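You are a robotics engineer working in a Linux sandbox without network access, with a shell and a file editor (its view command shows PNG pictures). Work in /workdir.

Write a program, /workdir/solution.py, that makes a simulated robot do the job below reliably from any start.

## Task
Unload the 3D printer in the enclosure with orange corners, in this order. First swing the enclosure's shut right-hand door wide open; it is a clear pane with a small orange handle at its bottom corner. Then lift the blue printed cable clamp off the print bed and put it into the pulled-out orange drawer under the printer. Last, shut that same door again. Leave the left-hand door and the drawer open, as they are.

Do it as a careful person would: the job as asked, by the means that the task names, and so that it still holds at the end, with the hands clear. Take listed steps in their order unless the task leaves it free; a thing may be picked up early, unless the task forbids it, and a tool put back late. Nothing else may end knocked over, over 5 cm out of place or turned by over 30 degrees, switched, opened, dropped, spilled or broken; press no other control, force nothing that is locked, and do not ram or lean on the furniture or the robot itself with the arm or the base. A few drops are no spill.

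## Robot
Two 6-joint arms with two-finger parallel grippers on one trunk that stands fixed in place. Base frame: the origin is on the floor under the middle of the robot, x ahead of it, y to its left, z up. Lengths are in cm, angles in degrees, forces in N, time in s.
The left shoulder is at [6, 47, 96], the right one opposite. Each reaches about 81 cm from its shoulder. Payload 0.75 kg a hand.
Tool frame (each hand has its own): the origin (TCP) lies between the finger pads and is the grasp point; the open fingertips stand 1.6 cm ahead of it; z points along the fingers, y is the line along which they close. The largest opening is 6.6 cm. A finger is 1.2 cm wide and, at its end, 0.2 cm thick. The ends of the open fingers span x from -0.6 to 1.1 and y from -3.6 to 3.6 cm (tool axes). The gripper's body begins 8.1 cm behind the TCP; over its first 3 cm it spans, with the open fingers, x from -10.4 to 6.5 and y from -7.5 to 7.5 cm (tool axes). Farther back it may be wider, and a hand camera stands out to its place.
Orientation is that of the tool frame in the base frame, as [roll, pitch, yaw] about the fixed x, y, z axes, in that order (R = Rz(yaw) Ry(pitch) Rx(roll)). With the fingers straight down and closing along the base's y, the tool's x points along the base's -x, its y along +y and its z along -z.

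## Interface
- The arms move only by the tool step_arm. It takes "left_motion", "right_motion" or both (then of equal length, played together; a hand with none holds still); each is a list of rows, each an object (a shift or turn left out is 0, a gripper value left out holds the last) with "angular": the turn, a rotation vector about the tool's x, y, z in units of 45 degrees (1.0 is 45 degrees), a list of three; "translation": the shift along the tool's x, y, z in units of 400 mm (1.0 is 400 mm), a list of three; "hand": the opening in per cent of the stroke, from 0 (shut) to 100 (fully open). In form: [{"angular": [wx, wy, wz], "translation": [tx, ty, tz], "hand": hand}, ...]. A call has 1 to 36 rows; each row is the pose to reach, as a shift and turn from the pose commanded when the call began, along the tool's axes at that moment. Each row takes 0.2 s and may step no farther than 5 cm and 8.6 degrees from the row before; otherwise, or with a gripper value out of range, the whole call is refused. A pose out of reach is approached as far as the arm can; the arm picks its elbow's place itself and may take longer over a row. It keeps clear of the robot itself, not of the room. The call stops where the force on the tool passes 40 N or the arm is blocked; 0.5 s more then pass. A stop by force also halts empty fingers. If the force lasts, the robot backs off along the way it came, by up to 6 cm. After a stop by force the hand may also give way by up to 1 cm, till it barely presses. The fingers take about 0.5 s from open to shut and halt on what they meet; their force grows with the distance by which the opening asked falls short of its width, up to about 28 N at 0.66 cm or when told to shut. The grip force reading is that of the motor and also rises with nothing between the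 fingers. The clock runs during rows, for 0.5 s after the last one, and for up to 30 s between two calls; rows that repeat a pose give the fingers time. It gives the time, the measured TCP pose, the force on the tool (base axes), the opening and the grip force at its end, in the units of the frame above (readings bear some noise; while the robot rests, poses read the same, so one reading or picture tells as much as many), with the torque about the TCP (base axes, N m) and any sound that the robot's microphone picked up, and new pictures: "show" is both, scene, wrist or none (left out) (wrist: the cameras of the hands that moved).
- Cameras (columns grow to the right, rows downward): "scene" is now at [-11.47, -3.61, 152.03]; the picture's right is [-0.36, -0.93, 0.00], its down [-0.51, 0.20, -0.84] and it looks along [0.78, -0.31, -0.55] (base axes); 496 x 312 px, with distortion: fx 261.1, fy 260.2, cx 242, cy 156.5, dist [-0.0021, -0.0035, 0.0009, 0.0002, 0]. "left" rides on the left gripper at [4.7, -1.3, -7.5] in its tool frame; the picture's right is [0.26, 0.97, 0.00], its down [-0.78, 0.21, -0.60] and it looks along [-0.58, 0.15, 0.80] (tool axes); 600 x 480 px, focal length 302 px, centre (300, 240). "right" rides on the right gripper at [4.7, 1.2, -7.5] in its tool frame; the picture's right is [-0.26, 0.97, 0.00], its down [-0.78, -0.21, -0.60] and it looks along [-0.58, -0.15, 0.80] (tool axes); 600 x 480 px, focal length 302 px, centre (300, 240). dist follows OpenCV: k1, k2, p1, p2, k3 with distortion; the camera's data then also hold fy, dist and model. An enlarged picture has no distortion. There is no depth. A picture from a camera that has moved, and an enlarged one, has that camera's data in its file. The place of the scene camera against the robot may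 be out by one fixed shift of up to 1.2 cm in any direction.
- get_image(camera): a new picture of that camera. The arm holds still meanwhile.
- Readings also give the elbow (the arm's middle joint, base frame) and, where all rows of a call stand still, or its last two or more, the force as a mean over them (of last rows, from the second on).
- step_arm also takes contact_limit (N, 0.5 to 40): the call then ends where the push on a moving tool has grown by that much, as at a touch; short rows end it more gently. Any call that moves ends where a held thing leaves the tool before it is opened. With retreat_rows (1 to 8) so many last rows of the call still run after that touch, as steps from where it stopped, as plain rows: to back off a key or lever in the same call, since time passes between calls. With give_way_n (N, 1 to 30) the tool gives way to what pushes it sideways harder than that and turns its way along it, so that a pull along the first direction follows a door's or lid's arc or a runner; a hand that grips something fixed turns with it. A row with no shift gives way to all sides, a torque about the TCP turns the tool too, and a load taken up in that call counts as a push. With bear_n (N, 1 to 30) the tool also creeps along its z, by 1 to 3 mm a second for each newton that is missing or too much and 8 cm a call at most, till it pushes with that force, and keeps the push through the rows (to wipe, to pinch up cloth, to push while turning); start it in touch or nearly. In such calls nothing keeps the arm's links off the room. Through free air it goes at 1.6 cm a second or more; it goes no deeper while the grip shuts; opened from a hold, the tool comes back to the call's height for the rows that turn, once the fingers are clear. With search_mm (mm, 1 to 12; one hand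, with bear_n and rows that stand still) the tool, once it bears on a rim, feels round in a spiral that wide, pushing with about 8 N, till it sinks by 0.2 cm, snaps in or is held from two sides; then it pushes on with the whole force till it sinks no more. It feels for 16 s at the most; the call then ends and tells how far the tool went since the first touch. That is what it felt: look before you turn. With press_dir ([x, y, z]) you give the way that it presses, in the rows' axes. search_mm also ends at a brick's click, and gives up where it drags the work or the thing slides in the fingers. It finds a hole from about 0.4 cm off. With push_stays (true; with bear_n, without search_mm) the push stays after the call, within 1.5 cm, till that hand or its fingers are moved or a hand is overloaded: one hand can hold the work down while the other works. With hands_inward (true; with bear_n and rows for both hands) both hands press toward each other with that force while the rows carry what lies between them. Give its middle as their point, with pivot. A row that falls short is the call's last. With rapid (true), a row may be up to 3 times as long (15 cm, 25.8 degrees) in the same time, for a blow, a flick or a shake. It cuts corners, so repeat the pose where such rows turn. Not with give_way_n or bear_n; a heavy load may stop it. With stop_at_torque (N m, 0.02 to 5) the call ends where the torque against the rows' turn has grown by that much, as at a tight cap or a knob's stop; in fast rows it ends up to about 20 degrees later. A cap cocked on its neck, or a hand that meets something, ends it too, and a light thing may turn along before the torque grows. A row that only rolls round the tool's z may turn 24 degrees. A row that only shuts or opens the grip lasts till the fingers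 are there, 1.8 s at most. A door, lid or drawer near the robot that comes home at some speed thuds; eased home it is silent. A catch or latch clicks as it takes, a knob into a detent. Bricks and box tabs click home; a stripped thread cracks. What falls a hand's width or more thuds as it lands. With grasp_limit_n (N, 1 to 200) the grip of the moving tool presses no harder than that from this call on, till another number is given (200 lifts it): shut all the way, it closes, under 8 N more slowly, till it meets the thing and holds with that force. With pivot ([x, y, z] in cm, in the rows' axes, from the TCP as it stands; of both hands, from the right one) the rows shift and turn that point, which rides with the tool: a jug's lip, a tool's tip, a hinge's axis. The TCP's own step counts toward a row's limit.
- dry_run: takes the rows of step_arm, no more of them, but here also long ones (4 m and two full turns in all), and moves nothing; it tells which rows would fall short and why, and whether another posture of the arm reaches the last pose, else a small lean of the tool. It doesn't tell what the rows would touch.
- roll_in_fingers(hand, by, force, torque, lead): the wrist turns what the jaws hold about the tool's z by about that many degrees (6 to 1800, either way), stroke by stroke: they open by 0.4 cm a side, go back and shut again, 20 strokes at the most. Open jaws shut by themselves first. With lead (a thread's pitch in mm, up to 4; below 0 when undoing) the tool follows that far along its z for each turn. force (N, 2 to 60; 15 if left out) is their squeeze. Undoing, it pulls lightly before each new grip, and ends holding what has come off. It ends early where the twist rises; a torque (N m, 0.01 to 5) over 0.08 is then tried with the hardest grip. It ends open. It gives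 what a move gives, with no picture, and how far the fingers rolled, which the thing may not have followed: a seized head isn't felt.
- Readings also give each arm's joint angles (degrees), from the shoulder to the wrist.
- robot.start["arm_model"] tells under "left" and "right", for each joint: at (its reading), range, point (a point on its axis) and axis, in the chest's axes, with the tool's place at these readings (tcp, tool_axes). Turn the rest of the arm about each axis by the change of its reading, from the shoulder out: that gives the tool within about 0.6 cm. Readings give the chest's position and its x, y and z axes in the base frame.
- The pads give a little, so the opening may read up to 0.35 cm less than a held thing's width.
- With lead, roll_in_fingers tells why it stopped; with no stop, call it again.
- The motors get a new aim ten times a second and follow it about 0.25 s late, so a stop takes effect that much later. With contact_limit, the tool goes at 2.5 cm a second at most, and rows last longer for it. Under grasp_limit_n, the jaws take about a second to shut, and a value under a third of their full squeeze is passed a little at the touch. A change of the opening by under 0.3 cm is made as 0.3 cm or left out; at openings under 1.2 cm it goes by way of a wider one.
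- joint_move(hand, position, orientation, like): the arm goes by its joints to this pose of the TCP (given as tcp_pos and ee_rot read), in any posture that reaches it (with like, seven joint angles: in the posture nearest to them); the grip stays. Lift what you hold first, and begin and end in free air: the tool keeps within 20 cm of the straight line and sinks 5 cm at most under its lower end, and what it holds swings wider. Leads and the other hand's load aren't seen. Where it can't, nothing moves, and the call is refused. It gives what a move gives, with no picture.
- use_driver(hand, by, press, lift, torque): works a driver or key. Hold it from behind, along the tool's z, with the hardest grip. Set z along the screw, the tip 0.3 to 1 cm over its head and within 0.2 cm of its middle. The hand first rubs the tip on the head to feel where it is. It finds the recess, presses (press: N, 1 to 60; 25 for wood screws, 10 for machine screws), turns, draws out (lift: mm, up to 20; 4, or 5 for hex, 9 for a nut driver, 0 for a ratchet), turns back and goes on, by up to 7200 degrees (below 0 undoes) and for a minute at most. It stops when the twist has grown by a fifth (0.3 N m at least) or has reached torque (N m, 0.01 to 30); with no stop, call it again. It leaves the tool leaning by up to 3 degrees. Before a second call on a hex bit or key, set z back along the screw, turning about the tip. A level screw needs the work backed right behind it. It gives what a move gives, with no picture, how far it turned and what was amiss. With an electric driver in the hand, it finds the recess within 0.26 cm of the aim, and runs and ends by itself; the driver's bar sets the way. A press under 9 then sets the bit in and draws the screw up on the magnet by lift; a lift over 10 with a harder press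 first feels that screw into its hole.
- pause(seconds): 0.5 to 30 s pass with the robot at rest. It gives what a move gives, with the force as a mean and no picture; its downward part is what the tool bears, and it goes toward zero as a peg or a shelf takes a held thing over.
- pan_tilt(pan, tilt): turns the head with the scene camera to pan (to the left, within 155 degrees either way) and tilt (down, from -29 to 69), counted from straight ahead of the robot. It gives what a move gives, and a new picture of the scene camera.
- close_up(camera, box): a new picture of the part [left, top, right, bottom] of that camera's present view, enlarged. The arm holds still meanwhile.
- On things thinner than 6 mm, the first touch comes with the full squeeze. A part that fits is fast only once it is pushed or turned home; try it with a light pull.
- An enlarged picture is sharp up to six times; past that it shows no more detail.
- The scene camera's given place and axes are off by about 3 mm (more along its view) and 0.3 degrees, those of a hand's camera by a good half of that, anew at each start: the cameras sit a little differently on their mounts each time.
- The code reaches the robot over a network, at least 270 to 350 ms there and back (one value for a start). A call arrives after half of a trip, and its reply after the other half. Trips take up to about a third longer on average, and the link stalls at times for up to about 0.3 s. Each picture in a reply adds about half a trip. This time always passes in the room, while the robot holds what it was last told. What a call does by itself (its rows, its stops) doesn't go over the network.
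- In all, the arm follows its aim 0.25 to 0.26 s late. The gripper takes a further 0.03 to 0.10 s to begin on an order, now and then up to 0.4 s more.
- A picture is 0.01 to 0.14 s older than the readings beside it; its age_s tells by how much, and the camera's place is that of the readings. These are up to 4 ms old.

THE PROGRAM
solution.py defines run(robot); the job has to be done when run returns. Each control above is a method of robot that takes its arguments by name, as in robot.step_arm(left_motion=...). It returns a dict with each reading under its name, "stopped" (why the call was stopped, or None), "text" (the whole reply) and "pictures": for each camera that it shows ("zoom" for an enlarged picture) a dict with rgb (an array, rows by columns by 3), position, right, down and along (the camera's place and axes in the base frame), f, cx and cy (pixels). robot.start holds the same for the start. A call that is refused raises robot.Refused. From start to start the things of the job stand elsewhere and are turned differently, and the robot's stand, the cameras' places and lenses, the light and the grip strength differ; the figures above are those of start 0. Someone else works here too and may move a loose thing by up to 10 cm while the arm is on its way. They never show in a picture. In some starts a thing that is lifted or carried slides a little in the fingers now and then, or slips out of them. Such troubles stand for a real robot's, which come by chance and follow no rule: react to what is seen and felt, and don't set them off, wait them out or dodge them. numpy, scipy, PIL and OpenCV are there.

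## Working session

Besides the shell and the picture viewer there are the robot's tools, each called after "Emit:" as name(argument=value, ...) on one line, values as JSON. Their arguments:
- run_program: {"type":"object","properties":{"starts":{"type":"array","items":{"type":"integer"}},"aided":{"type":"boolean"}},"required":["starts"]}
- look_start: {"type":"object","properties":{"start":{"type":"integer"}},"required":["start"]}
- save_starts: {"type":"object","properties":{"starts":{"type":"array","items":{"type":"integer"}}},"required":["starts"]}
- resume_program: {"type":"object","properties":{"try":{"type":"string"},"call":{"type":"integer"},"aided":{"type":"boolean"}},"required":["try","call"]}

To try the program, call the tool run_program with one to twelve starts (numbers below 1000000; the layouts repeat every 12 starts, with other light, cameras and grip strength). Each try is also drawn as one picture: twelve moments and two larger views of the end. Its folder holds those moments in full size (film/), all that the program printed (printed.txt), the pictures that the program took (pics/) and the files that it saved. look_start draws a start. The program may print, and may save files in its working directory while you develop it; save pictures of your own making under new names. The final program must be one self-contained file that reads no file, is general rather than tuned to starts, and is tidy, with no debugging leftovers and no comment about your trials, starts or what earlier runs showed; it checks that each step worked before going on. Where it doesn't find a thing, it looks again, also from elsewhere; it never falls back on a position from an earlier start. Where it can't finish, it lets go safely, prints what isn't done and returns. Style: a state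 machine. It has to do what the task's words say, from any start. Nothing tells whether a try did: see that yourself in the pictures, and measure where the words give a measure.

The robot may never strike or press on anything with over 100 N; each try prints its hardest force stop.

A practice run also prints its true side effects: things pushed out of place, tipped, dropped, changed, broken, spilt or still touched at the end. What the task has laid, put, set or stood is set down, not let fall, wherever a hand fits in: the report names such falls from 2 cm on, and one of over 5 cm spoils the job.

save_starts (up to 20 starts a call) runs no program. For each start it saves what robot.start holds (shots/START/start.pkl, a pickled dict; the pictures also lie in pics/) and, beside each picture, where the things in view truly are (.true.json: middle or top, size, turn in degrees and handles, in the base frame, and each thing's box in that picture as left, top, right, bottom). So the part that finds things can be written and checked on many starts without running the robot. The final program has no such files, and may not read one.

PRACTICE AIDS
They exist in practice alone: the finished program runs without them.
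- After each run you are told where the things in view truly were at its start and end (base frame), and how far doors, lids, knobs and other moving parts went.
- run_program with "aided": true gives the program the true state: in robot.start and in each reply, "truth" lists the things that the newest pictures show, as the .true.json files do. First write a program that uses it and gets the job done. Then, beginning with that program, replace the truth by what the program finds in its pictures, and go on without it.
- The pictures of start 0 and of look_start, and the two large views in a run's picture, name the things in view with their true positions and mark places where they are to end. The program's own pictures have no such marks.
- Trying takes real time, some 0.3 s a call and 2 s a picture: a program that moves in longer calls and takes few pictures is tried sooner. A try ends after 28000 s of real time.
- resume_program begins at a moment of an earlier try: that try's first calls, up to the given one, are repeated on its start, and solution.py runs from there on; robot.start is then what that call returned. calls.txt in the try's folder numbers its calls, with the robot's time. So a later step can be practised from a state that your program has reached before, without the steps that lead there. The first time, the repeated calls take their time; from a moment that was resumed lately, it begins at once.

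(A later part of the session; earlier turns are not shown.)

```bash
cd /workdir/dev; cat p1.py p3.py
```

```text
"""Unload the 3D printer: open the right door, put the clamp into the drawer, shut the door.

Lengths are in cm and angles in degrees. All planning is done in the enclosure's frame: its
origin is at the foot of the right door's hinge, x points into the enclosure, y to the left, z up.
"""
import collections
import contextlib
import copy
import enum
import itertools

import cv2
import numpy as np
from scipy.ndimage import map_coordinates
from scipy.optimize import least_squares
from scipy.spatial import ConvexHull
from scipy.spatial.distance import cdist
from scipy.spatial.transform import Rotation


# ------------------------------------------------------------------------------------ geometry

def vec(*values):
    return np.array(values, float)


def turn(axis, degrees):
    """Rotation matrices about the x (0), y (1) or z (2) axis."""
    angle = np.radians(np.asarray(degrees, float))
    i, j = (axis + 1) % 3, (axis + 2) % 3
    rot = np.zeros(angle.shape + (3, 3))
    rot[..., axis, axis] = 1
    rot[..., i, i] = rot[..., j, j] = np.cos(angle)
    rot[..., j, i] = np.sin(angle)
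    rot[..., i, j] = -np.sin(angle)
    return rot


def apply(rot, v):
    return (rot @ np.asarray(v, float)[..., None])[..., 0]


def rotvec(rot):
    return Rotation.from_matrix(rot).as_rotvec(degrees=True)


def from_rotvec(v):
    return Rotation.from_rotvec(v, degrees=True).as_matrix()


def aim(heading, dip, roll=0.0):
    """Tool axes with the fingers along this heading, dipped below the level and rolled."""
    return turn(2, heading) @ turn(1, 90 + np.asarray(dip, float)) @ turn(2, roll)


def grid(*axes):
    """One flat array per axis, which together hold every combination."""
    return np.array(list(itertools.product(*axes)), float).T


def corners(x0, x1, y0, y1, z0, z1):
    return grid((x0, x1), (y0, y1), (z0, z1)).T


def beads(start, end, count):
    return np.linspace(start, end, count, axis=-2)


# ------------------------------------------------------------------------ the room and the arms

TABLE_HEIGHT = 93.0
BED_Z = 6.5
DRAWER_FLOOR_Z = -9.9
DRAWER_Y = (4.0, 20.6)
DOOR_WIDTH = 21.8
LEFT_HINGE = vec(0, 44.2, 0)

FIXED_BOXES = (
    (0.5, 55.6, -5.5, 49.7, -5.0, 0.0),         # table top
    (0.5, 55.6, -5.5, 49.7, 43.2, 62.0),        # roof and what stands on it
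    (0.5, 5.7, -5.5, 0.0, -93.0, 43.2),         # right post
    (0.5, 5.7, 44.2, 49.7, -93.0, 43.2),        # left post
    (-1.0, 0.5, 45.7, 49.0, 3.0, 11.0),         # power button
    (5.0, 55.6, -5.0, -2.0, 0.0, 43.2),         # right pane
    (5.0, 55.6, 46.2, 49.2, 0.0, 43.2),         # left pane
    (1.6, 6.0, 5.3, 32.2, 0.0, 3.5),            # printer's panel, with its keys and dial
    (2.4, 6.0, 5.3, 32.2, 0.0, 5.1),
    (4.7, 30.0, 5.3, 32.2, 0.0, BED_Z),         # print bed and its tab
    (2.6, 5.0, 21.5, 29.5, 6.2, BED_Z),
    (22.5, 31.0, 8.5, 15.0, 26.5, 43.0),        # print head
    (27.0, 37.0, -2.0, 44.0, 27.5, 43.0),       # gantry
    (28.5, 39.0, 0.0, 7.5, 0.0, 43.0),          # right column
    (28.5, 39.0, 31.5, 44.0, 0.0, 43.0),        # left column
    (-1.8, 1.0, 21.8, 38.5, -10.2, -5.4),       # shut drawer
    (4.0, 60.0, -84.0, -27.5, -93.0, 62.0),     # the black enclosure and the room its door takes
    (-6.0, 4.0, -34.0, -30.6, 3.5, 57.0),
    (-17.4, -6.0, -32.0, -28.9, 3.5, 57.0))
DOOR_BOXES = np.array([(-0.3, 0.3, -0.5, DOOR_WIDTH, 0.3, 43.2),        # pane
                       (-2.9, 0.3, 18.6, DOOR_WIDTH, 0.3, 1.7)])        # handle
TRUNK_BOXES = ((-20.0, 18.5, -62.0, 62.0, 0.0, 84.0), (-24.0, -7.0, -9.0, 9.0, 84.0, 160.0))
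ARM_FOOT = (-12.0, 9.7, -9.4, 9.4, -96.0, -5.2)      # seen from the shoulder

UPPER_ARM, FOREARM, HAND = vec(5.955, 0, 30), 30.0, 19.97
LONGEST_SPAN = 60.2                                 # from the shoulder to the wrist
JOINT_LEVERS = vec(1.1, 1.1, 0.8, 0.3, 0.35, 0.2)   # how far a degree moves the hand
FULL_OPENING = 6.6
FINGERTIP = 1.6
FINGER_BALLS = np.array([  # x, y beyond the pad, z, radius
    (0.25, 0.1, 1.2, 0.5), (0.2, 0.4, -0.2, 0.8), (0.1, 0.8, -2.0, 1.2), (0.0, 1.4, -4.2, 1.7),
    (0.0, 2.1, -6.5, 2.1)])
HAND_BALLS = np.array(  # the rail, the bracket, the wrist
    [(0, y, -8.6, r) for y, r in ((-5.6, 2.4), (-2.8, 2.8), (0, 3.0), (2.8, 2.8), (5.6, 2.4))]
    + [(-8.2, 0, -10.6, 2.9), (-4.8, 0, -12.0, 2.3), (0, 0, -13.0, 3.0), (0, 0, -16.5, 3.2)])
CAMERA_BALL = vec(5.3, 1.35, -8.3, 1.4)
FOREARM_RADII = vec(3.6, 3.4, 3.3, 3.3, 3.3, 3.5, 3.8, 4.2, 4.6, 5.0, 5.3)
UPPER_ARM_RADII = np.full(8, 5.3)
NO_BALLS = np.zeros((0, 4))


def box_distance(points, boxes):
    """Signed distance of each point from the nearest of the axis-aligned boxes."""
    boxes = np.asarray(boxes, np.float32).reshape(-1, 3, 2)
    points = np.moveaxis(points, -1, 0).astype(np.float32, order="C")
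    best = np.full(points.shape[1:], np.inf, np.float32)
    for box in boxes:
        x, y, z = (np.maximum(low - p, p - high) for (low, high), p in zip(box, points))
        outside = np.sqrt(np.maximum(x, 0) ** 2 + np.maximum(y, 0) ** 2 + np.maximum(z, 0) ** 2)
        best = np.minimum(best, outside + np.minimum(np.maximum(np.maximum(x, y), z), 0))
    return best


def ball_distance(points, balls):
    """Signed distance of each point from the nearest of the balls (x, y, z, radius)."""
    if not len(balls) or not points.size:
        return np.full(points.shape[:-1], np.inf)
    apart = cdist(points.reshape(-1, 3), balls[:, :3]) - balls[:, 3]
    return apart.min(1).reshape(points.shape[:-1])


class Room:
    """What is known of the enclosure and of the things in it."""

    def __init__(self, site):
        self.site = np.array(site, float)   # the enclosure's x, y, z and yaw in the base frame
        self.door = 0.0
        self.left_door = 100.0              # until they are measured: standing open,
        self.drawer_front = -16.0           # and as far out as it goes
        self.drawer_contents = NO_BALLS
        self.clamp_balls = NO_BALLS

    def from_base(self, points):
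        return (points - self.site[:3]) @ turn(2, self.site[3])

    def to_base(self, points):
        return points @ turn(2, self.site[3]).T + self.site[:3]

    def drawer_walls(self):
        front, (right, left) = self.drawer_front, DRAWER_Y
        return [(x0, x1, y0, y1, -10.3, -5.5) for x0, x1, y0, y1 in (
            (front, front + 0.3, right, left), (front, 1, right, right + 0.3),
            (front, 1, left - 0.3, left))]

    def distance(self, points):
        """Distance from everything but the right door and the clamp."""
        floor = (self.drawer_front - 2, 1, *DRAWER_Y, -10.3, DRAWER_FLOOR_Z)
        mirrored = ((points - LEFT_HINGE) * vec(1, -1, 1)) @ turn(2, self.left_door)
        return np.min([box_distance(points, [*FIXED_BOXES, *self.drawer_walls(), floor]),
                       box_distance(mirrored, DOOR_BOXES) - 0.7,
                       ball_distance(points, self.drawer_contents)], axis=0)

    def shelter(self, points):
        """How far points lie inside the space low over the table and the drawer."""
        return -box_distance(points, [(0.0, 50, -2, 46, -5, 17),
                                      (self.drawer_front + 1, 8, 4.0, 20.6, -15, 17)])


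def links(q):
    """Elbow and wrist, seen from the shoulder, and the tool's axes at joint angles q."""
    upper = turn(2, q[..., 0]) @ turn(1, q[..., 1])
    fore = upper @ turn(1, q[..., 2])
    elbow = upper @ UPPER_ARM
    tool = fore @ turn(2, q[..., 3]) @ turn(1, q[..., 4]) @ turn(2, q[..., 5])
    return elbow, elbow + FOREARM * fore[..., 2], tool


def forward(q):
    """The TCP, seen from the shoulder, and the tool's axes at joint angles q."""
    _, wrist, rot = links(np.asarray(q, float))
    return wrist + HAND * rot[..., 2], rot


def inverse(tcp, rot):
    """Joint angles for tool poses that are given from the shoulder."""
    w = tcp - HAND * rot[..., 2]
    upper, kink = np.linalg.norm(UPPER_ARM), np.arctan2(UPPER_ARM[0], UPPER_ARM[2])
    cosine = ((w ** 2).sum(-1) - upper ** 2 - FOREARM ** 2) / (2 * upper * FOREARM)
    bend = np.arccos(np.clip(cosine, -1, 1))
    lift = (np.arctan2(np.hypot(w[..., 0], w[..., 1]), w[..., 2])
            - np.arctan2(FOREARM * np.sin(bend), upper + FOREARM * np.cos(bend)))
    waist = np.arctan2(w[..., 1], w[..., 0])
    m = turn(1, -np.degrees(lift + bend)) @ turn(2, -np.degrees(waist)) @ rot
    return np.degrees(np.stack([
        waist, lift - kink, bend + kink, np.arctan2(m[..., 1, 2], m[..., 0, 2]),
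        np.arccos(np.clip(m[..., 2, 2], -1, 1)), np.arctan2(m[..., 2, 1], -m[..., 2, 0])], -1))


class ArmModel:
    """An arm's poses and clearances in the enclosure's frame, in true joint angles."""

    def __init__(self, room, shoulder, limits):
        self.room, self.shoulder = room, shoulder
        self.low, self.high = limits[:, 0] + 8, limits[:, 1] - 8
        self.low[0], self.high[0] = -105, 105
        self.low[4] = 14            # the wrist stays bent one way, off its singular posture
        self.low[2] = 22            # the elbow is never quite straight
        self.offsets = np.zeros(6)  # true joint angles less their readings
        self.shyness = 0.5          # how far it stays from where the robot stops it to spare itself
        self.load = NO_BALLS        # what the hand holds, in the tool's frame
        self.other_arm = NO_BALLS   # the idle arm, in the base frame
        self.doubt = 0.0            # grows while a step keeps failing
        self.random = np.random.default_rng(0)

    def waver(self, scores):
        """The scores of plans, blurred by doubt so that one that fails is not repeated for ever."""
        return scores + self.random.normal(0, self.doubt, len(scores))

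    def pose(self, q):
        tcp, rot = forward(q)
        return self.room.from_base(self.shoulder + tcp), turn(2, -self.room.site[3]) @ rot

    def solve(self, tcp, rot):
        """Joint angles for tool poses; NaN where a pose is out of reach."""
        q = inverse(self.room.to_base(tcp) - self.shoulder, turn(2, self.room.site[3]) @ rot)
        return np.where(((q < self.low) | (q > self.high)).any(-1, keepdims=True), np.nan, q)

    def balls(self, q, opening):
        """Balls round the fingers, the load, the hand, the forearm and the upper arm, in order.

        Gives their centres in the base frame, and their radii.
        """
        elbow, wrist, rot = links(q)
        finger = FINGER_BALLS + vec(0, opening / 2, 0, 0)
        camera = CAMERA_BALL * vec(1, -np.sign(self.shoulder[1]), 1, 1)
        tool = np.r_[finger, finger * vec(1, -1, 1, 1), self.load, HAND_BALLS, [camera]]
        centres = np.concatenate([
            wrist[:, None] + (tool[:, :3] + vec(0, 0, HAND)) @ rot.transpose(0, 2, 1),
            beads(wrist, elbow, len(FOREARM_RADII)),
            beads(elbow * 7 / 8, elbow * 0, len(UPPER_ARM_RADII))], 1)
        return centres + self.shoulder, np.r_[tool[:, 3], FOREARM_RADII, UPPER_ARM_RADII]

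    def clearance(self, q, opening, door=None, working=False):
        """Least gap to the surroundings for each posture; -inf for one that is out of reach.

        The fingers of a working hand are meant to be at the door or the clamp, and may come
        closer to other things than the rest of the arm.
        """
        shape = q.shape[:-1]
        door = np.broadcast_to(self.room.door if door is None else door, shape).ravel()
        q = q.reshape(-1, 6)
        result = np.full(len(q), -np.inf)
        valid = ~np.isnan(q[:, 0])
        centres, radii = self.balls(q[valid], opening)
        points = self.room.from_base(centres)
        gap = np.minimum(self.room.distance(points), ball_distance(centres, self.other_arm) - 2)
        work_gap = np.minimum(box_distance(points @ turn(2, door[valid]), DOOR_BOXES),
                              ball_distance(points, self.room.clamp_balls))
        fingers = 2 * len(FINGER_BALLS)
        if working:
            work_gap[:, :fingers] = np.inf
            gap[:, :fingers] += np.tile(vec(1.5, 1.3, 1.2, 0.8, 0.4), 2)
            gap[:, fingers:fingers + len(self.load)] = np.inf
        elif len(self.load):    # what is carried stays where it could be taken up again if it fell
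            middle = points[:, fingers:fingers + len(self.load)].mean(1)
            gap[:, 0] = np.minimum(gap[:, 0], self.room.shelter(middle) + 2)
        result[valid] = np.minimum((np.minimum(gap, work_gap) - radii).min(1),
                                   2 * (self.own_gap(q[valid], opening) - self.shyness))
        return result.reshape(shape)

    def own_gap(self, q, opening):
        """Least gap to the robot itself, as it reckons it, or to the wrist's singular place."""
        centres, radii = self.balls(q - self.offsets, opening)
        count = len(radii) - len(FOREARM_RADII) - len(UPPER_ARM_RADII)
        tool, upper = centres[:, :count], centres[:, -len(UPPER_ARM_RADII):]
        squares = ((tool ** 2).sum(-1)[..., None] + (upper ** 2).sum(-1)[:, None]
                   - 2 * tool @ upper.transpose(0, 2, 1))
        own = np.minimum(np.sqrt(np.abs(squares.min(-1))) - 6.0,
                         box_distance(tool - self.shoulder, ARM_FOOT))
        outward = ((centres[:, count] - self.shoulder) * turn(2, q[:, 0])[..., 0]).sum(-1)
        return np.min([(own - radii[:count]).min(1), (outward - 5) / 2,
                       (box_distance(centres, TRUNK_BOXES) - radii).min(1)], axis=0)


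# ------------------------------------------------------------------------------------ planning

class Setback(Exception):
    """A step has not worked."""


def travel(a, b):
    """Roughly how far the hand moves between two postures."""
    return np.linalg.norm((b - a) * JOINT_LEVERS, axis=-1)


def densify(path, step=1.0):
    """The same joint path, with a posture at least every so many cm of travel."""
    pieces = [np.linspace(a, b, int(travel(a, b) / step) + 2)[1:] for a, b in zip(path, path[1:])]
    return np.concatenate([[path[0]], *pieces])


class Router:
    """Finds a joint path through free air by growing a random tree from each end."""

    def __init__(self, arm, start, goal, opening, margin):
        self.arm, self.opening, self.margin = arm, opening, margin
        self.ends = np.array([start, goal])
        self.end_gaps = arm.clearance(self.ends, opening)
        self.random = arm.random

    def free_part(self, a, b):
        """The postures from a toward b up to the first tight one, and whether b is reached."""
        q = densify([a, b], 1.5)
        near_ends = self.end_gaps - 0.2 + 0.12 * travel(q[:, None], self.ends)
        free = self.arm.clearance(q, self.opening) >= np.minimum(self.margin, near_ends.min(1))
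        return (q, True) if free.all() else (q[:free.argmin()], False)

    def grow(self, tree, target):
        nearest = travel(np.array([branch[-1] for branch in tree]), target).argmin()
        part, whole = self.free_part(tree[nearest][-1], target)
        for posture in [*part[5:-1:5], *part[-1:]] if whole or len(part) > 1 else []:
            tree.append([*tree[nearest], posture])
        return whole

    def search(self, rounds=400):
        if self.free_part(*self.ends)[1]:
            return list(self.ends)
        trees = [[[end]] for end in self.ends]
        for count in range(rounds):
            spread = vec(30, 40, 40, 40, 40, 40) * min(0.3 + count / 100, 1.5)
            target = self.random.uniform(np.maximum(self.ends.min(0) - spread, self.arm.low),
                                         np.minimum(self.ends.max(0) + spread, self.arm.high))
            grown, other = trees[count % 2], trees[1 - count % 2]
            self.grow(grown, target)
            if self.grow(other, grown[-1][-1]):
                return self.shorten(trees[0][-1] + trees[1][-1][-2::-1])
        return None

    def shorten(self, path):
        for _ in range(60):
            steps = np.sort(self.random.uniform(0, len(path) - 1, 2))
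            i, j = steps.astype(int)
            a, b = (path[k] + (path[k + 1] - path[k]) * (s - k) for k, s in zip((i, j), steps))
            if i < j and self.free_part(a, b)[1]:
                path = [*path[:i + 1], a, b, *path[j + 1:]]
        return path


def route(arm, start, goal, opening):
    """A joint path between two postures that keeps as well clear of things as it can."""
    for margin in (3.2, 2.2, 1.4):
        path = Router(arm, start, goal, opening, margin).search()
        if path is not None:
            return path
    raise Setback("there is no free way for the arm")


def smoothness(q):
    """A penalty for paths (along the first axis) on which a joint has to whirl."""
    jump = np.abs(np.diff(q, axis=0)).max((0, -1))
    return np.nan_to_num(np.maximum(jump - 15, 0) / 10, nan=np.inf)


class Hold:
    """A way of working the door.

    Its settings are the hand's slant to the door, its dip, its roll and its height.
    """

    def __init__(self, point, facing, contact, opening, retreat, slants, dips, rolls, heights):
        self.point, self.facing, self.contact = point, facing, contact
        self.opening, self.retreat = opening, retreat
        first, last, *rest = grid(slants, slants, dips, rolls, heights)
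        self.choices = np.array([[first, *rest], [last, *rest]]).transpose(2, 0, 1)

    def pose(self, angle, setting, away=0.0):
        """The tool's pose with the door at this angle; away is 1 where it stands off."""
        slant, dip, roll, height = np.moveaxis(setting, -1, 0)
        rot, door = aim(angle + self.facing + slant, dip, roll), turn(2, angle)
        point = self.point + np.multiply.outer(height, vec(0, 0, 1))
        point = point + np.multiply.outer(away, self.retreat)
        return apply(door, point) - apply(rot, self.contact), rot

    def angle(self, tcp, rot):
        """The door's angle when the tool works it from this pose."""
        x, y, _ = tcp + rot @ self.contact
        return np.degrees(np.arctan2(-x, y) - np.arctan2(-self.point[0], self.point[1]))


PINCH = Hold(vec(-2.15, 20.9, 0), 0, vec(0.25, 0, 0.7), 3.2, vec(-4.5, 0, 1.0),
             range(-30, 31, 10), (14, 18, 22), (-90, 90), (0.74,))
CAGE = Hold(vec(0, 20.4, 0), -90, vec(0, 0, 0), FULL_OPENING, vec(0, 6.0, 0),
            range(-45, 46, 9), (5, 15, 27, 40), (0, 180), (6, 10, 15))
PUSH = Hold(vec(-0.1, 19.0, 0), 0, vec(0.25, 0, FINGERTIP), 0.0, vec(-4.0, 0, 0),
            range(-45, 46, 15), (15, 27, 40), (-90, 0, 90), (4, 8))


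class Swing:
    """The best settings of a hold for turning the door from one angle to another."""

    def __init__(self, arm, hold, start, end):
        self.arm, self.hold, self.start, self.end = arm, hold, start, end
        count = int(abs(end - start) / 10) + 2
        share = np.r_[0, np.linspace(0, 1, count), 1][:, None]
        away = np.r_[1, np.zeros(count), 1][:, None]
        angles = start + (end - start) * share
        first, last = hold.choices.transpose(1, 0, 2)
        q = arm.solve(*hold.pose(angles, first + (last - first) * share[..., None], away))
        scores = arm.waver(-smoothness(q) - 0.008 * (np.abs(first[:, 0]) + np.abs(last[:, 0])))
        if hold is PINCH:
            scores -= 0.02 * np.abs(last - first)[:, 0]
        usable = np.isfinite(scores)
        gaps = arm.clearance(q[:, usable], hold.opening, angles, working=True).min(0)
        bend = q[:, usable, 4].min(0)
        scores[usable] += np.minimum(gaps, 2.5) + np.minimum(bend - 30, 0) / 20
        self.score, self.settings = scores.max(), hold.choices[scores.argmax()]

    def pose(self, angle, away=0.0):
        share = np.clip((angle - self.start) / (self.end - self.start), 0, 1)
        first, last = self.settings
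        return self.hold.pose(angle, first + np.multiply.outer(share, last - first), away)


def best_plan(plans):
    return max(plans, key=lambda plan: plan.score)


def best_swing(arms, hold, start, end):
    swing = best_plan(Swing(arm, hold, start, end) for arm in arms)
    if swing.score < -1.5:
        raise Setback("no arm can follow the door")
    return swing


CLAMP_BALLS = np.array([(x, 0, 0.9, 1.3) for x in (-2.3, -0.8, 0.8, 2.3)])
CLAMP_HALF_LENGTH = 3.47
GRASP_POINT = vec(-2.2, 0, 0)   # the clamp is taken by the ribbed end that is nearer to the hand
RELEASE_OPENING = 3.6
UP = vec(0, 0, 1)


def clamp_balls(pose):
    """Balls round the clamp at each of these poses."""
    centres = pose[..., None, :3] + CLAMP_BALLS[:, :3] @ turn(2, -pose[..., 3])
    return np.concatenate([centres, 0 * centres[..., :1] + CLAMP_BALLS[:, 3:]], -1)


def clamp_hold(pose, skew, dip):
    """The tool's pose with its fingertips beside the clamp's end, down at what it stands on."""
    rot = aim(pose[..., 3] + skew, dip)
    tcp = pose[..., :3] + apply(turn(2, pose[..., 3]), GRASP_POINT) - apply(rot, vec(0.3, 0, 0.8))
    tcp -= 0.7 * np.sin(np.radians(skew))[..., None] * rot[..., 1]
    tcp[..., 2] = pose[..., 2] - FINGERTIP * rot[..., 2, 2] + 1.1 * np.abs(rot[..., 2, 0])
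    return tcp, rot


def stretch_penalty(q):
    return np.nan_to_num(np.maximum(40 - q[..., 2], 0) / 25 + np.maximum(30 - q[..., 4], 0) / 20)


class Grasp:
    """An arm's best way to take the clamp. Askew, the closing fingers turn it into line."""

    def __init__(self, arm, clamp):
        flip, skew, dip = grid((0, 180), range(-48, 49, 4), range(20, 81, 2))
        tcp, rot = clamp_hold(clamp + np.outer(flip, vec(0, 0, 0, 1)), skew, dip)
        q = arm.solve(np.array([tcp, self.above(tcp, rot)]), rot)
        gaps = arm.clearance(q, 5.5, working=True).min(0)
        scores = arm.waver(np.minimum(gaps, 1.8) - np.abs(skew) / 35 - np.abs(dip - 56) / 40
                           - stretch_penalty(q[0]))
        scores[gaps < 0.3] = -np.inf
        best = scores.argmax()
        self.arm, self.score = arm, scores[best]
        self.flip, self.skew, self.dip = flip[best], skew[best], dip[best]
        self.opening = min(5.0 + abs(self.skew) / 15, FULL_OPENING)

    @staticmethod
    def above(tcp, rot):
        return tcp - 2.5 * rot[..., 2] + 3.0 * UP

    def pose(self, clamp, away=0.0):
        """The tool's pose with the clamp at this pose; away is 1 where it stands off."""
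        tcp, rot = clamp_hold(clamp + vec(0, 0, 0, self.flip), self.skew, self.dip)
        return tcp + away * (self.above(tcp, rot) - tcp), rot

    def load(self):
        """Balls round the clamp once it is held, in the tool's frame."""
        tcp, rot = clamp_hold(np.zeros(4), 0.0, self.dip)
        return np.c_[(CLAMP_BALLS[:, :3] - tcp) @ rot, CLAMP_BALLS[:, 3]]


class Rake:
    """An arm's best way to draw the clamp along the bed, with shut fingertips on one of its ends.

    The clamp trails the fingers, so it comes closer and turns to point at the arm.
    """

    def __init__(self, arm, clamp):
        end, heading, dip, roll = grid((-2.4, 2.4), range(-70, 71, 5), range(10, 51, 2),
                                       (-30, -15, 0, 15, 30))
        self.arm, self.end, self.rot = arm, end, aim(heading, dip, roll)
        homeward = (arm.room.from_base(arm.shoulder) - clamp[:3]) * vec(1, 1, 0)
        goal = clamp[:3] + 8.5 * homeward / np.linalg.norm(homeward)
        self.goal = np.clip(goal, (7, 10, BED_Z), (26, 29, BED_Z))
        way = [self.pose(clamp, 0, 2.5), self.pose(clamp, 0), self.pose(clamp, 1)]
        q = np.array([arm.solve(*pose) for pose in way])
        gaps = arm.clearance(q, 0.0, working=True).min(0)
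        scores = arm.waver(np.minimum(gaps, 1.8) + (dip - abs(roll)) / 60 - stretch_penalty(q[0]))
        scores[gaps < 0.3] = -np.inf
        best = scores.argmax()
        self.score, self.end, self.rot = scores[best], end[best], self.rot[best]

    def pose(self, clamp, drawn, lift=0.0):
        """The tool's pose at this share of the stroke."""
        start = clamp[:3] + np.multiply.outer(self.end, turn(2, clamp[3])[:, 0])
        tip = start + np.multiply.outer(drawn, self.goal - start) + (1.4 + lift) * UP
        return tip - apply(self.rot, vec(1.1, 0, FINGERTIP)), self.rot


class Placement:
    """The best free spot in the drawer for the clamp, once it is held by this grasp.

    Where the hand has to be steeper there, the clamp's free end lands first and it tips level.
    """

    def __init__(self, grasp):
        arm, room, held_dip = grasp.arm, grasp.arm.room, grasp.dip
        x, y, yaw = grid(np.arange(room.drawer_front + 2, -1.5, 0.75),
                         np.arange(DRAWER_Y[0] + 2, DRAWER_Y[1] - 1.9, 0.75), range(-120, 121, 8))
        spots = np.c_[x, y, 0 * x + DRAWER_FLOOR_Z, yaw]
        centres = clamp_balls(spots)[..., :3]
        tall = room.drawer_contents[room.drawer_contents[:, 3] > 0.6]
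        gap = np.minimum(box_distance(centres, room.drawer_walls()), ball_distance(centres, tall))
        gap = np.minimum(gap, 0.5 - centres[..., 0]).min(1) - 1.3
        unevenness = 0.3 * np.clip(room.drawer_front + 4 - centres[..., 0].min(1), 0, 1)
        for ball in room.drawer_contents:
            overlap = np.clip(2.0 - ball_distance(centres, ball[None]).min(1), 0, 1)
            unevenness = np.maximum(unevenness, overlap * (ball[2] + ball[3] - DRAWER_FLOOR_Z))
        merit = 1.5 * np.minimum(gap, 1.2) - unevenness
        if gap.max() <= 0.3:
            raise Setback("there is no free spot in the drawer")
        spot, dip = grid(np.flatnonzero(gap > 0.3), range(28, 81, 4))
        spots, merit = spots[spot.astype(int)], merit[spot.astype(int)]
        self.spot, self.dip, self.tilt = spots, dip, np.maximum(dip - held_dip, 0)
        way = [self.pose(0), self.pose(0, 3), self.pose(0, 6.5), self.pose(1), self.pose(1, 6.5)]
        q = np.array([arm.solve(*pose) for pose in way])
        scores = arm.waver(merit - np.abs(dip - held_dip) / 30 - stretch_penalty(q).max(0))
        scores[np.isnan(q).any((0, 2))] = -np.inf
        gaps = np.full(len(scores), np.inf)
        for postures in q:
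            alive = np.isfinite(scores) & (gaps > 0.3)
            gaps[alive] = np.minimum(
                gaps[alive], arm.clearance(postures[alive], RELEASE_OPENING, working=True))
        scores = np.where(gaps > 0.3, scores + 1.5 * np.minimum(gaps, 1.5), -np.inf)
        if not np.isfinite(scores).any():
            raise Setback("the hand cannot get to a free spot in the drawer")
        best = scores.argmax()
        self.spot, self.dip, self.tilt = spots[best], dip[best], self.tilt[best]

    def pose(self, tilted, lift=0.0):
        """The tool's pose with the clamp at this share of its tilt, about its free end."""
        tcp, rot = clamp_hold(self.spot, 0 * self.dip, self.dip)
        lever = GRASP_POINT + vec(-CLAMP_HALF_LENGTH, 0, 0.9)
        swing = turn(1, tilted * self.tilt) @ lever - lever
        return tcp + apply(turn(2, self.spot[..., 3]), swing) + (lift + 0.25) * UP, rot


def viewpoints(arm, target, height):
    """Postures in front of the enclosure that show a point to the hand's camera, the best first."""
    x, y, heading, dip = grid((-14, -11, -8), range(8, 36, 4), range(-60, 61, 10), (30, 45, 60, 75))
    tcp, rot = np.c_[x, y, 0 * x + height], aim(heading, dip)
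    q = arm.solve(tcp, rot)
    line = apply(rot.transpose(0, 2, 1), target - tcp) - CAMERA_BALL[:3] * vec(1, 0, 1)
    astray = np.degrees(np.arccos(line @ vec(-0.34, 0, 0.94) / np.linalg.norm(line, axis=1)))
    gaps = arm.clearance(q, FULL_OPENING)
    scores = np.minimum(gaps, 3.5) - astray / 20 - np.abs(heading) / 60 - np.abs(q[:, 3]) / 90
    return [q[k] for k in np.argsort(-np.nan_to_num(scores, nan=-np.inf))[:24:8] if gaps[k] > 1.5]


def folded_posture(arm):
    """A posture that is out of the way of the door, of the other arm and of the head's view."""
    waist, shoulder, roll = grid(range(-60, 61, 10), (-55, -45, -35), (-90, -45, 0, 45, 90))
    q = np.c_[waist, shoulder, 70 - shoulder, 0 * roll, 0 * roll + 100, roll]
    gaps = np.min([arm.clearance(q, FULL_OPENING, door) for door in range(0, 131, 10)], axis=0)
    return q[(np.minimum(gaps, 3.5) - 0.01 * np.abs(waist) - 0.002 * np.abs(roll)
              - 0.005 * np.abs(shoulder + 45)).argmax()]
```

```bash
cd /workdir/dev; cat p4.py p5.py
```

```text
# -------------------------------------------------------------------------------------- moving

STIFFNESS = vec(1.7, 2.4, 3.0, 0.85, 0.85, 0.85)    # N m for a degree that a joint is held back
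FRICTION_LEADS = np.array([(-0.15, -0.5, -0.65, -0.3, -0.3, -0.3),     # going down
                           (0.15, 0.5, 0.3, 0.3, 0.3, 0.3)])           # going up


class Stopped(Setback):
    """A move was ended by the robot."""


class Arm(ArmModel):
    """A real arm: it allows for its joints' friction and for the error of their readings."""

    def __init__(self, robot, hand, room):
        model = robot.start["arm_model"][hand]
        super().__init__(room, np.add(robot.start["chest position"], model["point"][1]),
                         np.delete(model["range"], 2, axis=0))
        self.robot, self.hand = robot, hand
        self.mount = np.zeros(6)        # shift and turn of the hand's camera on its mount
        self.sightings = []
        self.rising = np.ones(6, int)   # which way each joint last turned
        self.sag = 1.7                  # the shoulder's extra lead for lifting the stretched arm
        self.trim = np.zeros(3)         # what the commands need on top of the joints' leads
        self.opening = FULL_OPENING
        self.clicks = 0                 # how many have been heard during its moves
        self.note(robot.start)
        self.command = forward(self.reading)

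    def note(self, reply):
        self.reply = reply
        self.clicks += "click" in reply["text"]
        self.width = reply[f"{self.hand}_grip_width"]
        self.force = np.array(reply[f"{self.hand}_wrist_force"])
        rot = Rotation.from_euler("xyz", reply[f"{self.hand}_ee_rot"], degrees=True).as_matrix()
        self.reading = inverse(np.array(reply[f"{self.hand}_tcp_pos"]) - self.shoulder, rot)

    @property
    def q(self):
        return self.reading + self.offsets

    @staticmethod
    def stretch(q):
        elbow, wrist, _ = links(q)
        return max((elbow + 1.2 * wrist) @ turn(2, q[0])[:, 0] / 80, 0)

    def lead(self, q, push):
        """How far the joints' commands have to be ahead: for their friction, or for a push."""
        leads = FRICTION_LEADS.copy()
        leads[0, 1] -= self.sag * self.stretch(q)
        if push is None:
            return leads[self.rising, range(6)]
        levers = (self.pose(q + 0.01 * np.eye(6))[0] - self.pose(q)[0]) / np.radians(0.01) / 100
        return leads.mean(0) + levers @ push / STIFFNESS

    def send(self, poses):
        """Play commanded poses as rows."""
        rows = [self.command]
        for tcp, rot in poses:
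            start, axes = rows[-1]
            twist = rotvec(axes.T @ rot)
            parts = int(max(np.linalg.norm(tcp - start) / 4.5, np.linalg.norm(twist) / 7.5)) + 1
            rows += [(start + share * (tcp - start), axes @ from_rotvec(share * twist))
                     for share in np.linspace(0, 1, parts + 1)[1:]]
        rows = rows[1:]
        while rows:
            origin, axes = self.command
            part = list(itertools.takewhile(
                lambda row: np.linalg.norm(rotvec(axes.T @ row[1])) < 150, rows[:36]))
            motion = [{"translation": ((tcp - origin) @ axes / 40).tolist(),
                       "angular": (rotvec(axes.T @ rot) / 45).tolist(),
                       "hand": 100 * self.opening / FULL_OPENING} for tcp, rot in part]
            self.note(self.robot.step_arm(**{f"{self.hand}_motion": motion}))
            if self.reply["stopped"]:
                self.halt(self.reply["stopped"])
            if "out of reach" in self.reply["text"]:
                self.shyness += 0.4
                self.halt("has come to the end of its reach")
            self.command, rows = part[-1], rows[len(part):]

    def halt(self, reason):
        """Begin afresh from where the arm has come to a stand."""
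        self.command = forward(self.reading + self.lead(self.q, np.zeros(3)))
        self.trim = np.zeros(3)
        raise Stopped(f"the {self.hand} arm {reason}")

    def drive(self, path, pace, touching=False, push=None):
        """Go along a joint path, by pace cm a row (a number or a function of the postures)."""
        paces = np.broadcast_to(pace(path) if callable(pace) else pace, len(path))
        times = np.r_[0, np.cumsum(travel(path[:-1], path[1:]) / paces[1:] + 1e-9)]
        rows = np.linspace(0, times[-1], int(times[-1]) + 2)[1:]
        poses, extreme, was_rising = [], path[0], self.rising[1]
        for q in np.array([np.interp(rows, times, joint) for joint in path.T]).T:
            back = (extreme - q) * (2 * self.rising - 1)
            reverses = back > 0.12 / JOINT_LEVERS
            extreme = np.where(reverses | (back < 0), q, extreme)
            self.rising = self.rising ^ reverses
            tcp, rot = forward(extreme - self.offsets + self.lead(q, push))
            poses.append((tcp + self.trim, rot))
        self.send(poses + poses[-1:])
        if self.miss(path[-1]) > 4 and push is None:
            self.halt("has not got where it was sent")
        if not touching:
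            self.learn(extreme, self.rising[1] != was_rising and travel(path[0], path[-1]) < 12)

    def learn(self, goal, shoulder_reversed):
        """Let the commands make up for what the arm has just missed its goal by."""
        miss = forward(goal - self.offsets)[0] - forward(self.reading)[0]
        if shoulder_reversed and self.stretch(goal) > 0.3:
            lever = np.cross(turn(2, goal[0])[:, 1], forward(goal)[0]) * np.radians(1)
            short = miss @ lever / (lever @ lever)
            change = short * (2 * self.rising[1] - 1) / self.stretch(goal)
            self.sag = np.clip(self.sag + 0.7 * change, 0.5, 3.0)
            miss = miss if self.rising[1] else miss - 0.7 * short * lever
        self.trim = np.clip(self.trim + miss, -1.8, 1.8)

    def follow(self, path, pace, touching=False, push=None):
        """Drive along a path, and go on after the stops that mean nothing.

        A stretched arm's friction alone can pass for a push, and a pane that has brushed both
        open fingers for a thing that was held. A move into touch may be stopped at its very end.
        """
        path = densify(path, 0.25)
        while True:
            try:
                self.drive(path, pace, touching, push)
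                return
            except Stopped as stop:
                done = travel(self.q, path).argmin()
                if "left the tool" in str(stop):
                    harmless = self.opening > 0
                else:
                    harmless = "force" in str(stop) and push is None and self.q[2] < 60
                if touching and self.miss(path[-1]) < 0.6:
                    return
                if not harmless or done < 2:
                    raise
                path = np.array([self.q, *path[min(done + 1, len(path) - 1):]])

    def miss(self, goal):
        (p0, p1), (r0, r1) = forward([self.q, goal])
        return np.linalg.norm(p1 - p0) + 0.05 * np.linalg.norm(rotvec(r0.T @ r1))

    def reach(self, tcp, rot):
        """Joint angles for tool poses, which may fall a trifle short of those too far off."""
        wrist = tcp - HAND * rot[..., 2] - self.room.from_base(self.shoulder)
        span = np.linalg.norm(wrist, axis=-1, keepdims=True)
        q = self.solve(tcp - wrist / span * np.clip(span - LONGEST_SPAN, 0, 0.8), rot)
        if np.isnan(q).any():
            raise Setback(f"a pose is out of the {self.hand} arm's reach")
        return q

    def go(self, goal):
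        """Go to a posture through free air, slowly where it is tight."""
        def pace(q):
            return np.clip(1.5 * self.clearance(q, self.opening), 1.5, 5.0)
        self.follow(route(self, self.q, goal, self.opening), pace)

    def glide(self, tcp, rot, pace=1.0, within=0.25, touching=False):
        """Take the tool straight to a pose nearby; in free air, make up for what it misses by."""
        start, axes = self.pose(self.q)
        share = np.linspace(0, 1, 6)[1:, None]
        path = self.reach(start + share * (tcp - start),
                          axes @ from_rotvec(share * rotvec(axes.T @ rot)))
        self.follow([self.q, *path], pace, touching)
        for _ in range(3):
            if not touching and self.miss(path[-1]) > within:
                self.follow([self.q, path[-1]], 0.7)

    def bear(self, posture, force):
        """Push along the enclosure's x, with the force turned a little toward the arm's own line.

        Straight across that line, the friction of shoulder and elbow would lock the arm.
        """
        heading = np.clip(0.55 * (self.q[0] - self.room.site[3]), -28, 28)
        with contextlib.suppress(Stopped):
            self.follow([self.q, posture], 0.5, True, force * turn(2, heading)[:, 0])

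    def grip(self, opening):
        if opening != self.opening:
            self.opening = opening
            self.send([self.command] * 3)

    def holds(self, widths):
        return self.opening == 0 and widths[0] < self.width < widths[1]

    def body(self):
        centres, radii = self.balls(self.q[None], FULL_OPENING)
        return np.c_[centres[0], radii]

    def look(self):
        self.picture = self.robot.get_image(camera=self.hand)["pictures"][self.hand]
        return self.view()

    def view(self):
        """The picture that the hand has just taken, placed where its camera is believed to be."""
        tcp, rot = forward(self.reading)
        view = View(self.picture).moved(rot.T, -rot.T @ (tcp + self.shoulder))
        self.camera = view.eye, view.axes
        view.eye, view.axes = self.mounted(self.mount)
        view.covers = [finger.moved(np.eye(3), vec(0, side * self.width / 2, 0))
                       for finger, side in zip(FINGERS, (-1, 1))]
        return view.moved(*self.pose(self.q)[::-1])

    def mounted(self, mount):
        eye, axes = self.camera
        return eye + axes @ mount[:3], axes @ from_rotvec(mount[3:])


class Calibration:
    """Joint offsets, camera mounts and the enclosure's site, from what the hands have seen."""

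    SITE_SPREAD = vec(0.8, 0.8, 0.5, 0.7)
    ARM_SPREAD = vec(0.5, 0.5, 0.5, 2.5, 2.5, 2.5, 0.17, 0.17, 0.3, 0.2, 0.2, 0.2)
    POSE_NOISE = vec(0.12, 0.12, 0.12, 0.25, 0.25, 0.25)

    def __init__(self, room, arms):
        self.room, self.arms, self.first_site = room, arms, room.site.copy()
        self.values = np.zeros(4 + 12 * len(arms))
        self.spread = np.r_[self.SITE_SPREAD, np.tile(self.ARM_SPREAD, len(arms))]

    def add(self, arm, view, fit):
        """Take in a fit of the landmarks to a hand's picture, unless it belies all the others."""
        cost = np.sum(self.misses(self.values) ** 2) / 2
        seen = view.moved(*fit.inverse())
        noise = np.linalg.inv(fit.information) + np.diag(self.POSE_NOISE ** 2)
        arm.sightings.append((arm.reading, seen.eye, seen.axes, fit.pivot,
                              np.linalg.inv(np.linalg.cholesky(noise))))
        result = least_squares(self.misses, self.values, x_scale=self.spread)
        credible = result.cost < cost + 25
        if credible:
            self.values = result.x
        else:
            arm.sightings.pop()
        self.misses(self.values)
        return credible

    def misses(self, values):
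        self.room.site = self.first_site + values[:4]
        misses = [values / self.spread]
        for arm, own in zip(self.arms, values[4:].reshape(-1, 12)):
            arm.offsets, arm.mount = own[:6], own[6:]
            if arm.sightings:
                readings, eyes, axes, pivots, weights = map(np.array, zip(*arm.sightings))
                tcp, rot = arm.pose(readings + arm.offsets)
                eye, view_axes = arm.mounted(arm.mount)
                error = rot @ view_axes @ axes.transpose(0, 2, 1)
                shift = tcp + rot @ eye + apply(error, pivots - eyes) - pivots
                miss = apply(weights, np.c_[shift, rotvec(error)])
                miss[-1] *= 2
                misses.append(miss.ravel())
        return np.concatenate(misses)


class Head:
    """The scene camera, with its own idea of where the enclosure stands."""

    def __init__(self, robot):
        self.robot = robot
        self.picture = robot.start["pictures"]["scene"]
        self.rot, self.shift = np.eye(3), np.zeros(3)

    def turn_to(self, pan, tilt):
        self.picture = self.robot.pan_tilt(pan=float(pan), tilt=float(tilt))["pictures"]["scene"]

    def face(self, point):
        x, y, z = (point - self.shift) @ self.rot - self.picture["position"]
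        self.turn_to(np.degrees(np.arctan2(y, x)), np.degrees(np.arctan2(-z, np.hypot(x, y))))

    def whole_view(self):
        return View(self.picture).moved(self.rot, self.shift)

    def close_view(self, points):
        view = self.whole_view()
        pixels = np.clip(view.project(points), 0, view.size - 1)
        box = [*np.floor(pixels.min(0)), *np.ceil(pixels.max(0))]
        reply = self.robot.close_up(camera="scene", box=[int(edge) for edge in box])
        return View(reply["pictures"]["zoom"]).moved(self.rot, self.shift)

    def find_enclosure(self, pan):
        """Whether the enclosure shows with the head at this pan (None: as it stands)."""
        if pan is not None:
            self.turn_to(pan, 35)
        site = search_enclosure(View(self.picture))
        self.rot = turn(2, -site[3])
        self.shift = -self.rot @ site[:3]
        return self.align(self.whole_view(), 30)

    def align(self, view, least_support):
        fit = Fit(view, LANDMARKS, vec(0, 20, 0), (1.5, 1.5, 1, 0.3, 0.3, 3), search=False)
        if fit.support < least_support or fit.share < 0.45:
            return False
        rot, shift = fit.inverse()
        self.rot, self.shift = rot @ self.rot, rot @ self.shift + shift
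        return True

    def site(self):
        middle = vec(0, 20, 0)
        yaw = -rotvec(self.rot)[2]
        return vec(*((middle - self.shift) @ self.rot - turn(2, yaw) @ middle), yaw)


# ---------------------------------------------------------------------------------- the station

SHUT_WITHIN = 1.2   # a door that shows no larger angle is shut
DOOR_SWEEP = apply(turn(2, np.arange(0, 131, 10)), vec(0, 23, 1))
LEFT_DOOR_SWEEP, LEFT_DOOR_ANGLES = corners(-22, 0, 36, 58, 0, 2), np.arange(60, 131, 0.7)
DRAWER_REGION = corners(-17, 3, 3, 22, -10, -5)
CLAMP_REGION = np.r_[corners(1, 30, 0, 44, 0, 8), DRAWER_REGION]


class Station:
    """The robot at the enclosure: it measures the room and has one arm at work at a time."""

    def __init__(self, robot):
        self.head = Head(robot)
        if not any(self.head.find_enclosure(pan) for pan in (None, 0, -35, 35)):
            raise Setback("the enclosure is not in sight")
        self.room = Room(self.head.site())
        self.arms = [Arm(robot, hand, self.room) for hand in ("left", "right")]
        self.arm = self.arms[0]     # the one at work
        self.sighted = False        # whether its last picture showed the landmarks
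        self.head.face(vec(-8, 16, 4))
        self.glance_at_left_door()
        self.homes = {}
        for arm, other in (self.arms, self.arms[::-1]):
            arm.other_arm = other.body()
            self.arm, self.homes[arm] = arm, folded_posture(arm)
            self.rest()
            other.other_arm = arm.body()
        if not self.head.align(self.head.close_view(corners(-3, 3, -4, 48, -10, 6)), 100):
            raise Setback("the enclosure's front is hidden")
        self.room.site = self.head.site()
        self.calibration = Calibration(self.room, self.arms)
        self.measure_left_door()
        self.measure_drawer()
        self.measure_door()

    def rest(self):
        """Fold the working arm up; tells whether it had to move."""
        home = self.homes[self.arm]
        away = travel(self.arm.q, home) > 6
        if away:
            self.arm.go(home)
        return away

    def employ(self, arm):
        """Set an arm to work. At first its hand is shown the printer, to calibrate it."""
        if arm is not self.arm:
            self.rest()
        self.arm = arm
        for posture in [] if arm.sightings else viewpoints(arm, vec(3, 18, 2.5), 10):
            arm.go(posture)
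            self.sight()
            if arm.sightings:
                break
        if not arm.sightings:
            raise Setback(f"the {arm.hand} hand's camera does not make out the enclosure")
        return arm

    def scenery(self):
        return LANDMARKS + drawer_at(self.room.drawer_front)

    def sight(self):
        """Look with the working hand, and correct its calibration by the landmarks that it sees."""
        arm, door = self.arm, door_at(self.room.door)
        fixed, loose = (self.scenery(), door) if self.room.door else (self.scenery() + door, [])
        view, tcp = arm.look(), arm.pose(arm.q)[0]
        fit = Fit(view, fixed, tcp, np.repeat((0.6, 1.5), 3), loose, search=False)
        if fit.share < (0.45 if arm.sightings else 0.8):
            fit = max(fit, Fit(view, fixed, tcp, np.repeat((1.2, 4.0), 3), loose),
                      key=lambda choice: choice.support)
        self.sighted = (fit.support >= 40 and fit.share >= 0.5
                        and self.calibration.add(arm, view, fit))
        return arm.view()

    def views(self, region):
        """Ever more thorough looks at a region: by the head, with the arm folded up, by hand."""
        yield self.head.close_view(region)
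        self.rest()
        yield self.head.close_view(region)
        for arm in self.arms:
            for height in (18, 6):
                for posture in viewpoints(arm, region.mean(0), height)[:1]:
                    self.employ(arm).go(posture)
                    yield self.sight()

    def find_setting(self, name, region, model, settings, scenery):
        for view in self.views(region):
            setting = best_setting(view, model, settings, scenery)
            if setting is not None:
                return setting, view
        raise Setback(f"{name} is not to be seen")

    def glance_at_left_door(self):
        """A first look, for folding the arms up; till then, one of them may hide the door."""
        view = self.head.close_view(LEFT_DOOR_SWEEP)
        angle = best_setting(view, left_door_at, LEFT_DOOR_ANGLES, LANDMARKS)
        if angle is not None:
            self.room.left_door = angle

    def measure_left_door(self):
        self.room.left_door, _ = self.find_setting(
            "the left door", LEFT_DOOR_SWEEP, left_door_at, LEFT_DOOR_ANGLES, LANDMARKS)

    def measure_drawer(self):
        self.room.drawer_front, view = self.find_setting(
            "the pulled-out drawer", DRAWER_REGION, drawer_at, np.arange(-17, -6, 0.15), LANDMARKS)
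        self.room.drawer_contents = drawer_contents(view, self.room.drawer_front)

    def measure_door(self):
        angle, view = self.find_setting(
            "the door", DOOR_SWEEP, door_at, np.arange(-2, 133, 0.7), self.scenery())
        angle = refine_door(view, angle, self.scenery())
        self.room.door = angle if angle > SHUT_WITHIN else 0.0

    def find_clamp(self):
        """The clamp's pose, wherever it lies."""
        for view in self.views(CLAMP_REGION):
            for foot in clamp_sightings(view, self.room):
                if not view.covers:
                    view = self.head.close_view(foot + corners(-5, 5, -5, 5, 0, 2))
                pose = clamp_pose(view, foot)
                if clamp_overlap(view, pose) > 0.4:
                    return pose
        raise Setback("the clamp is not to be seen")
```

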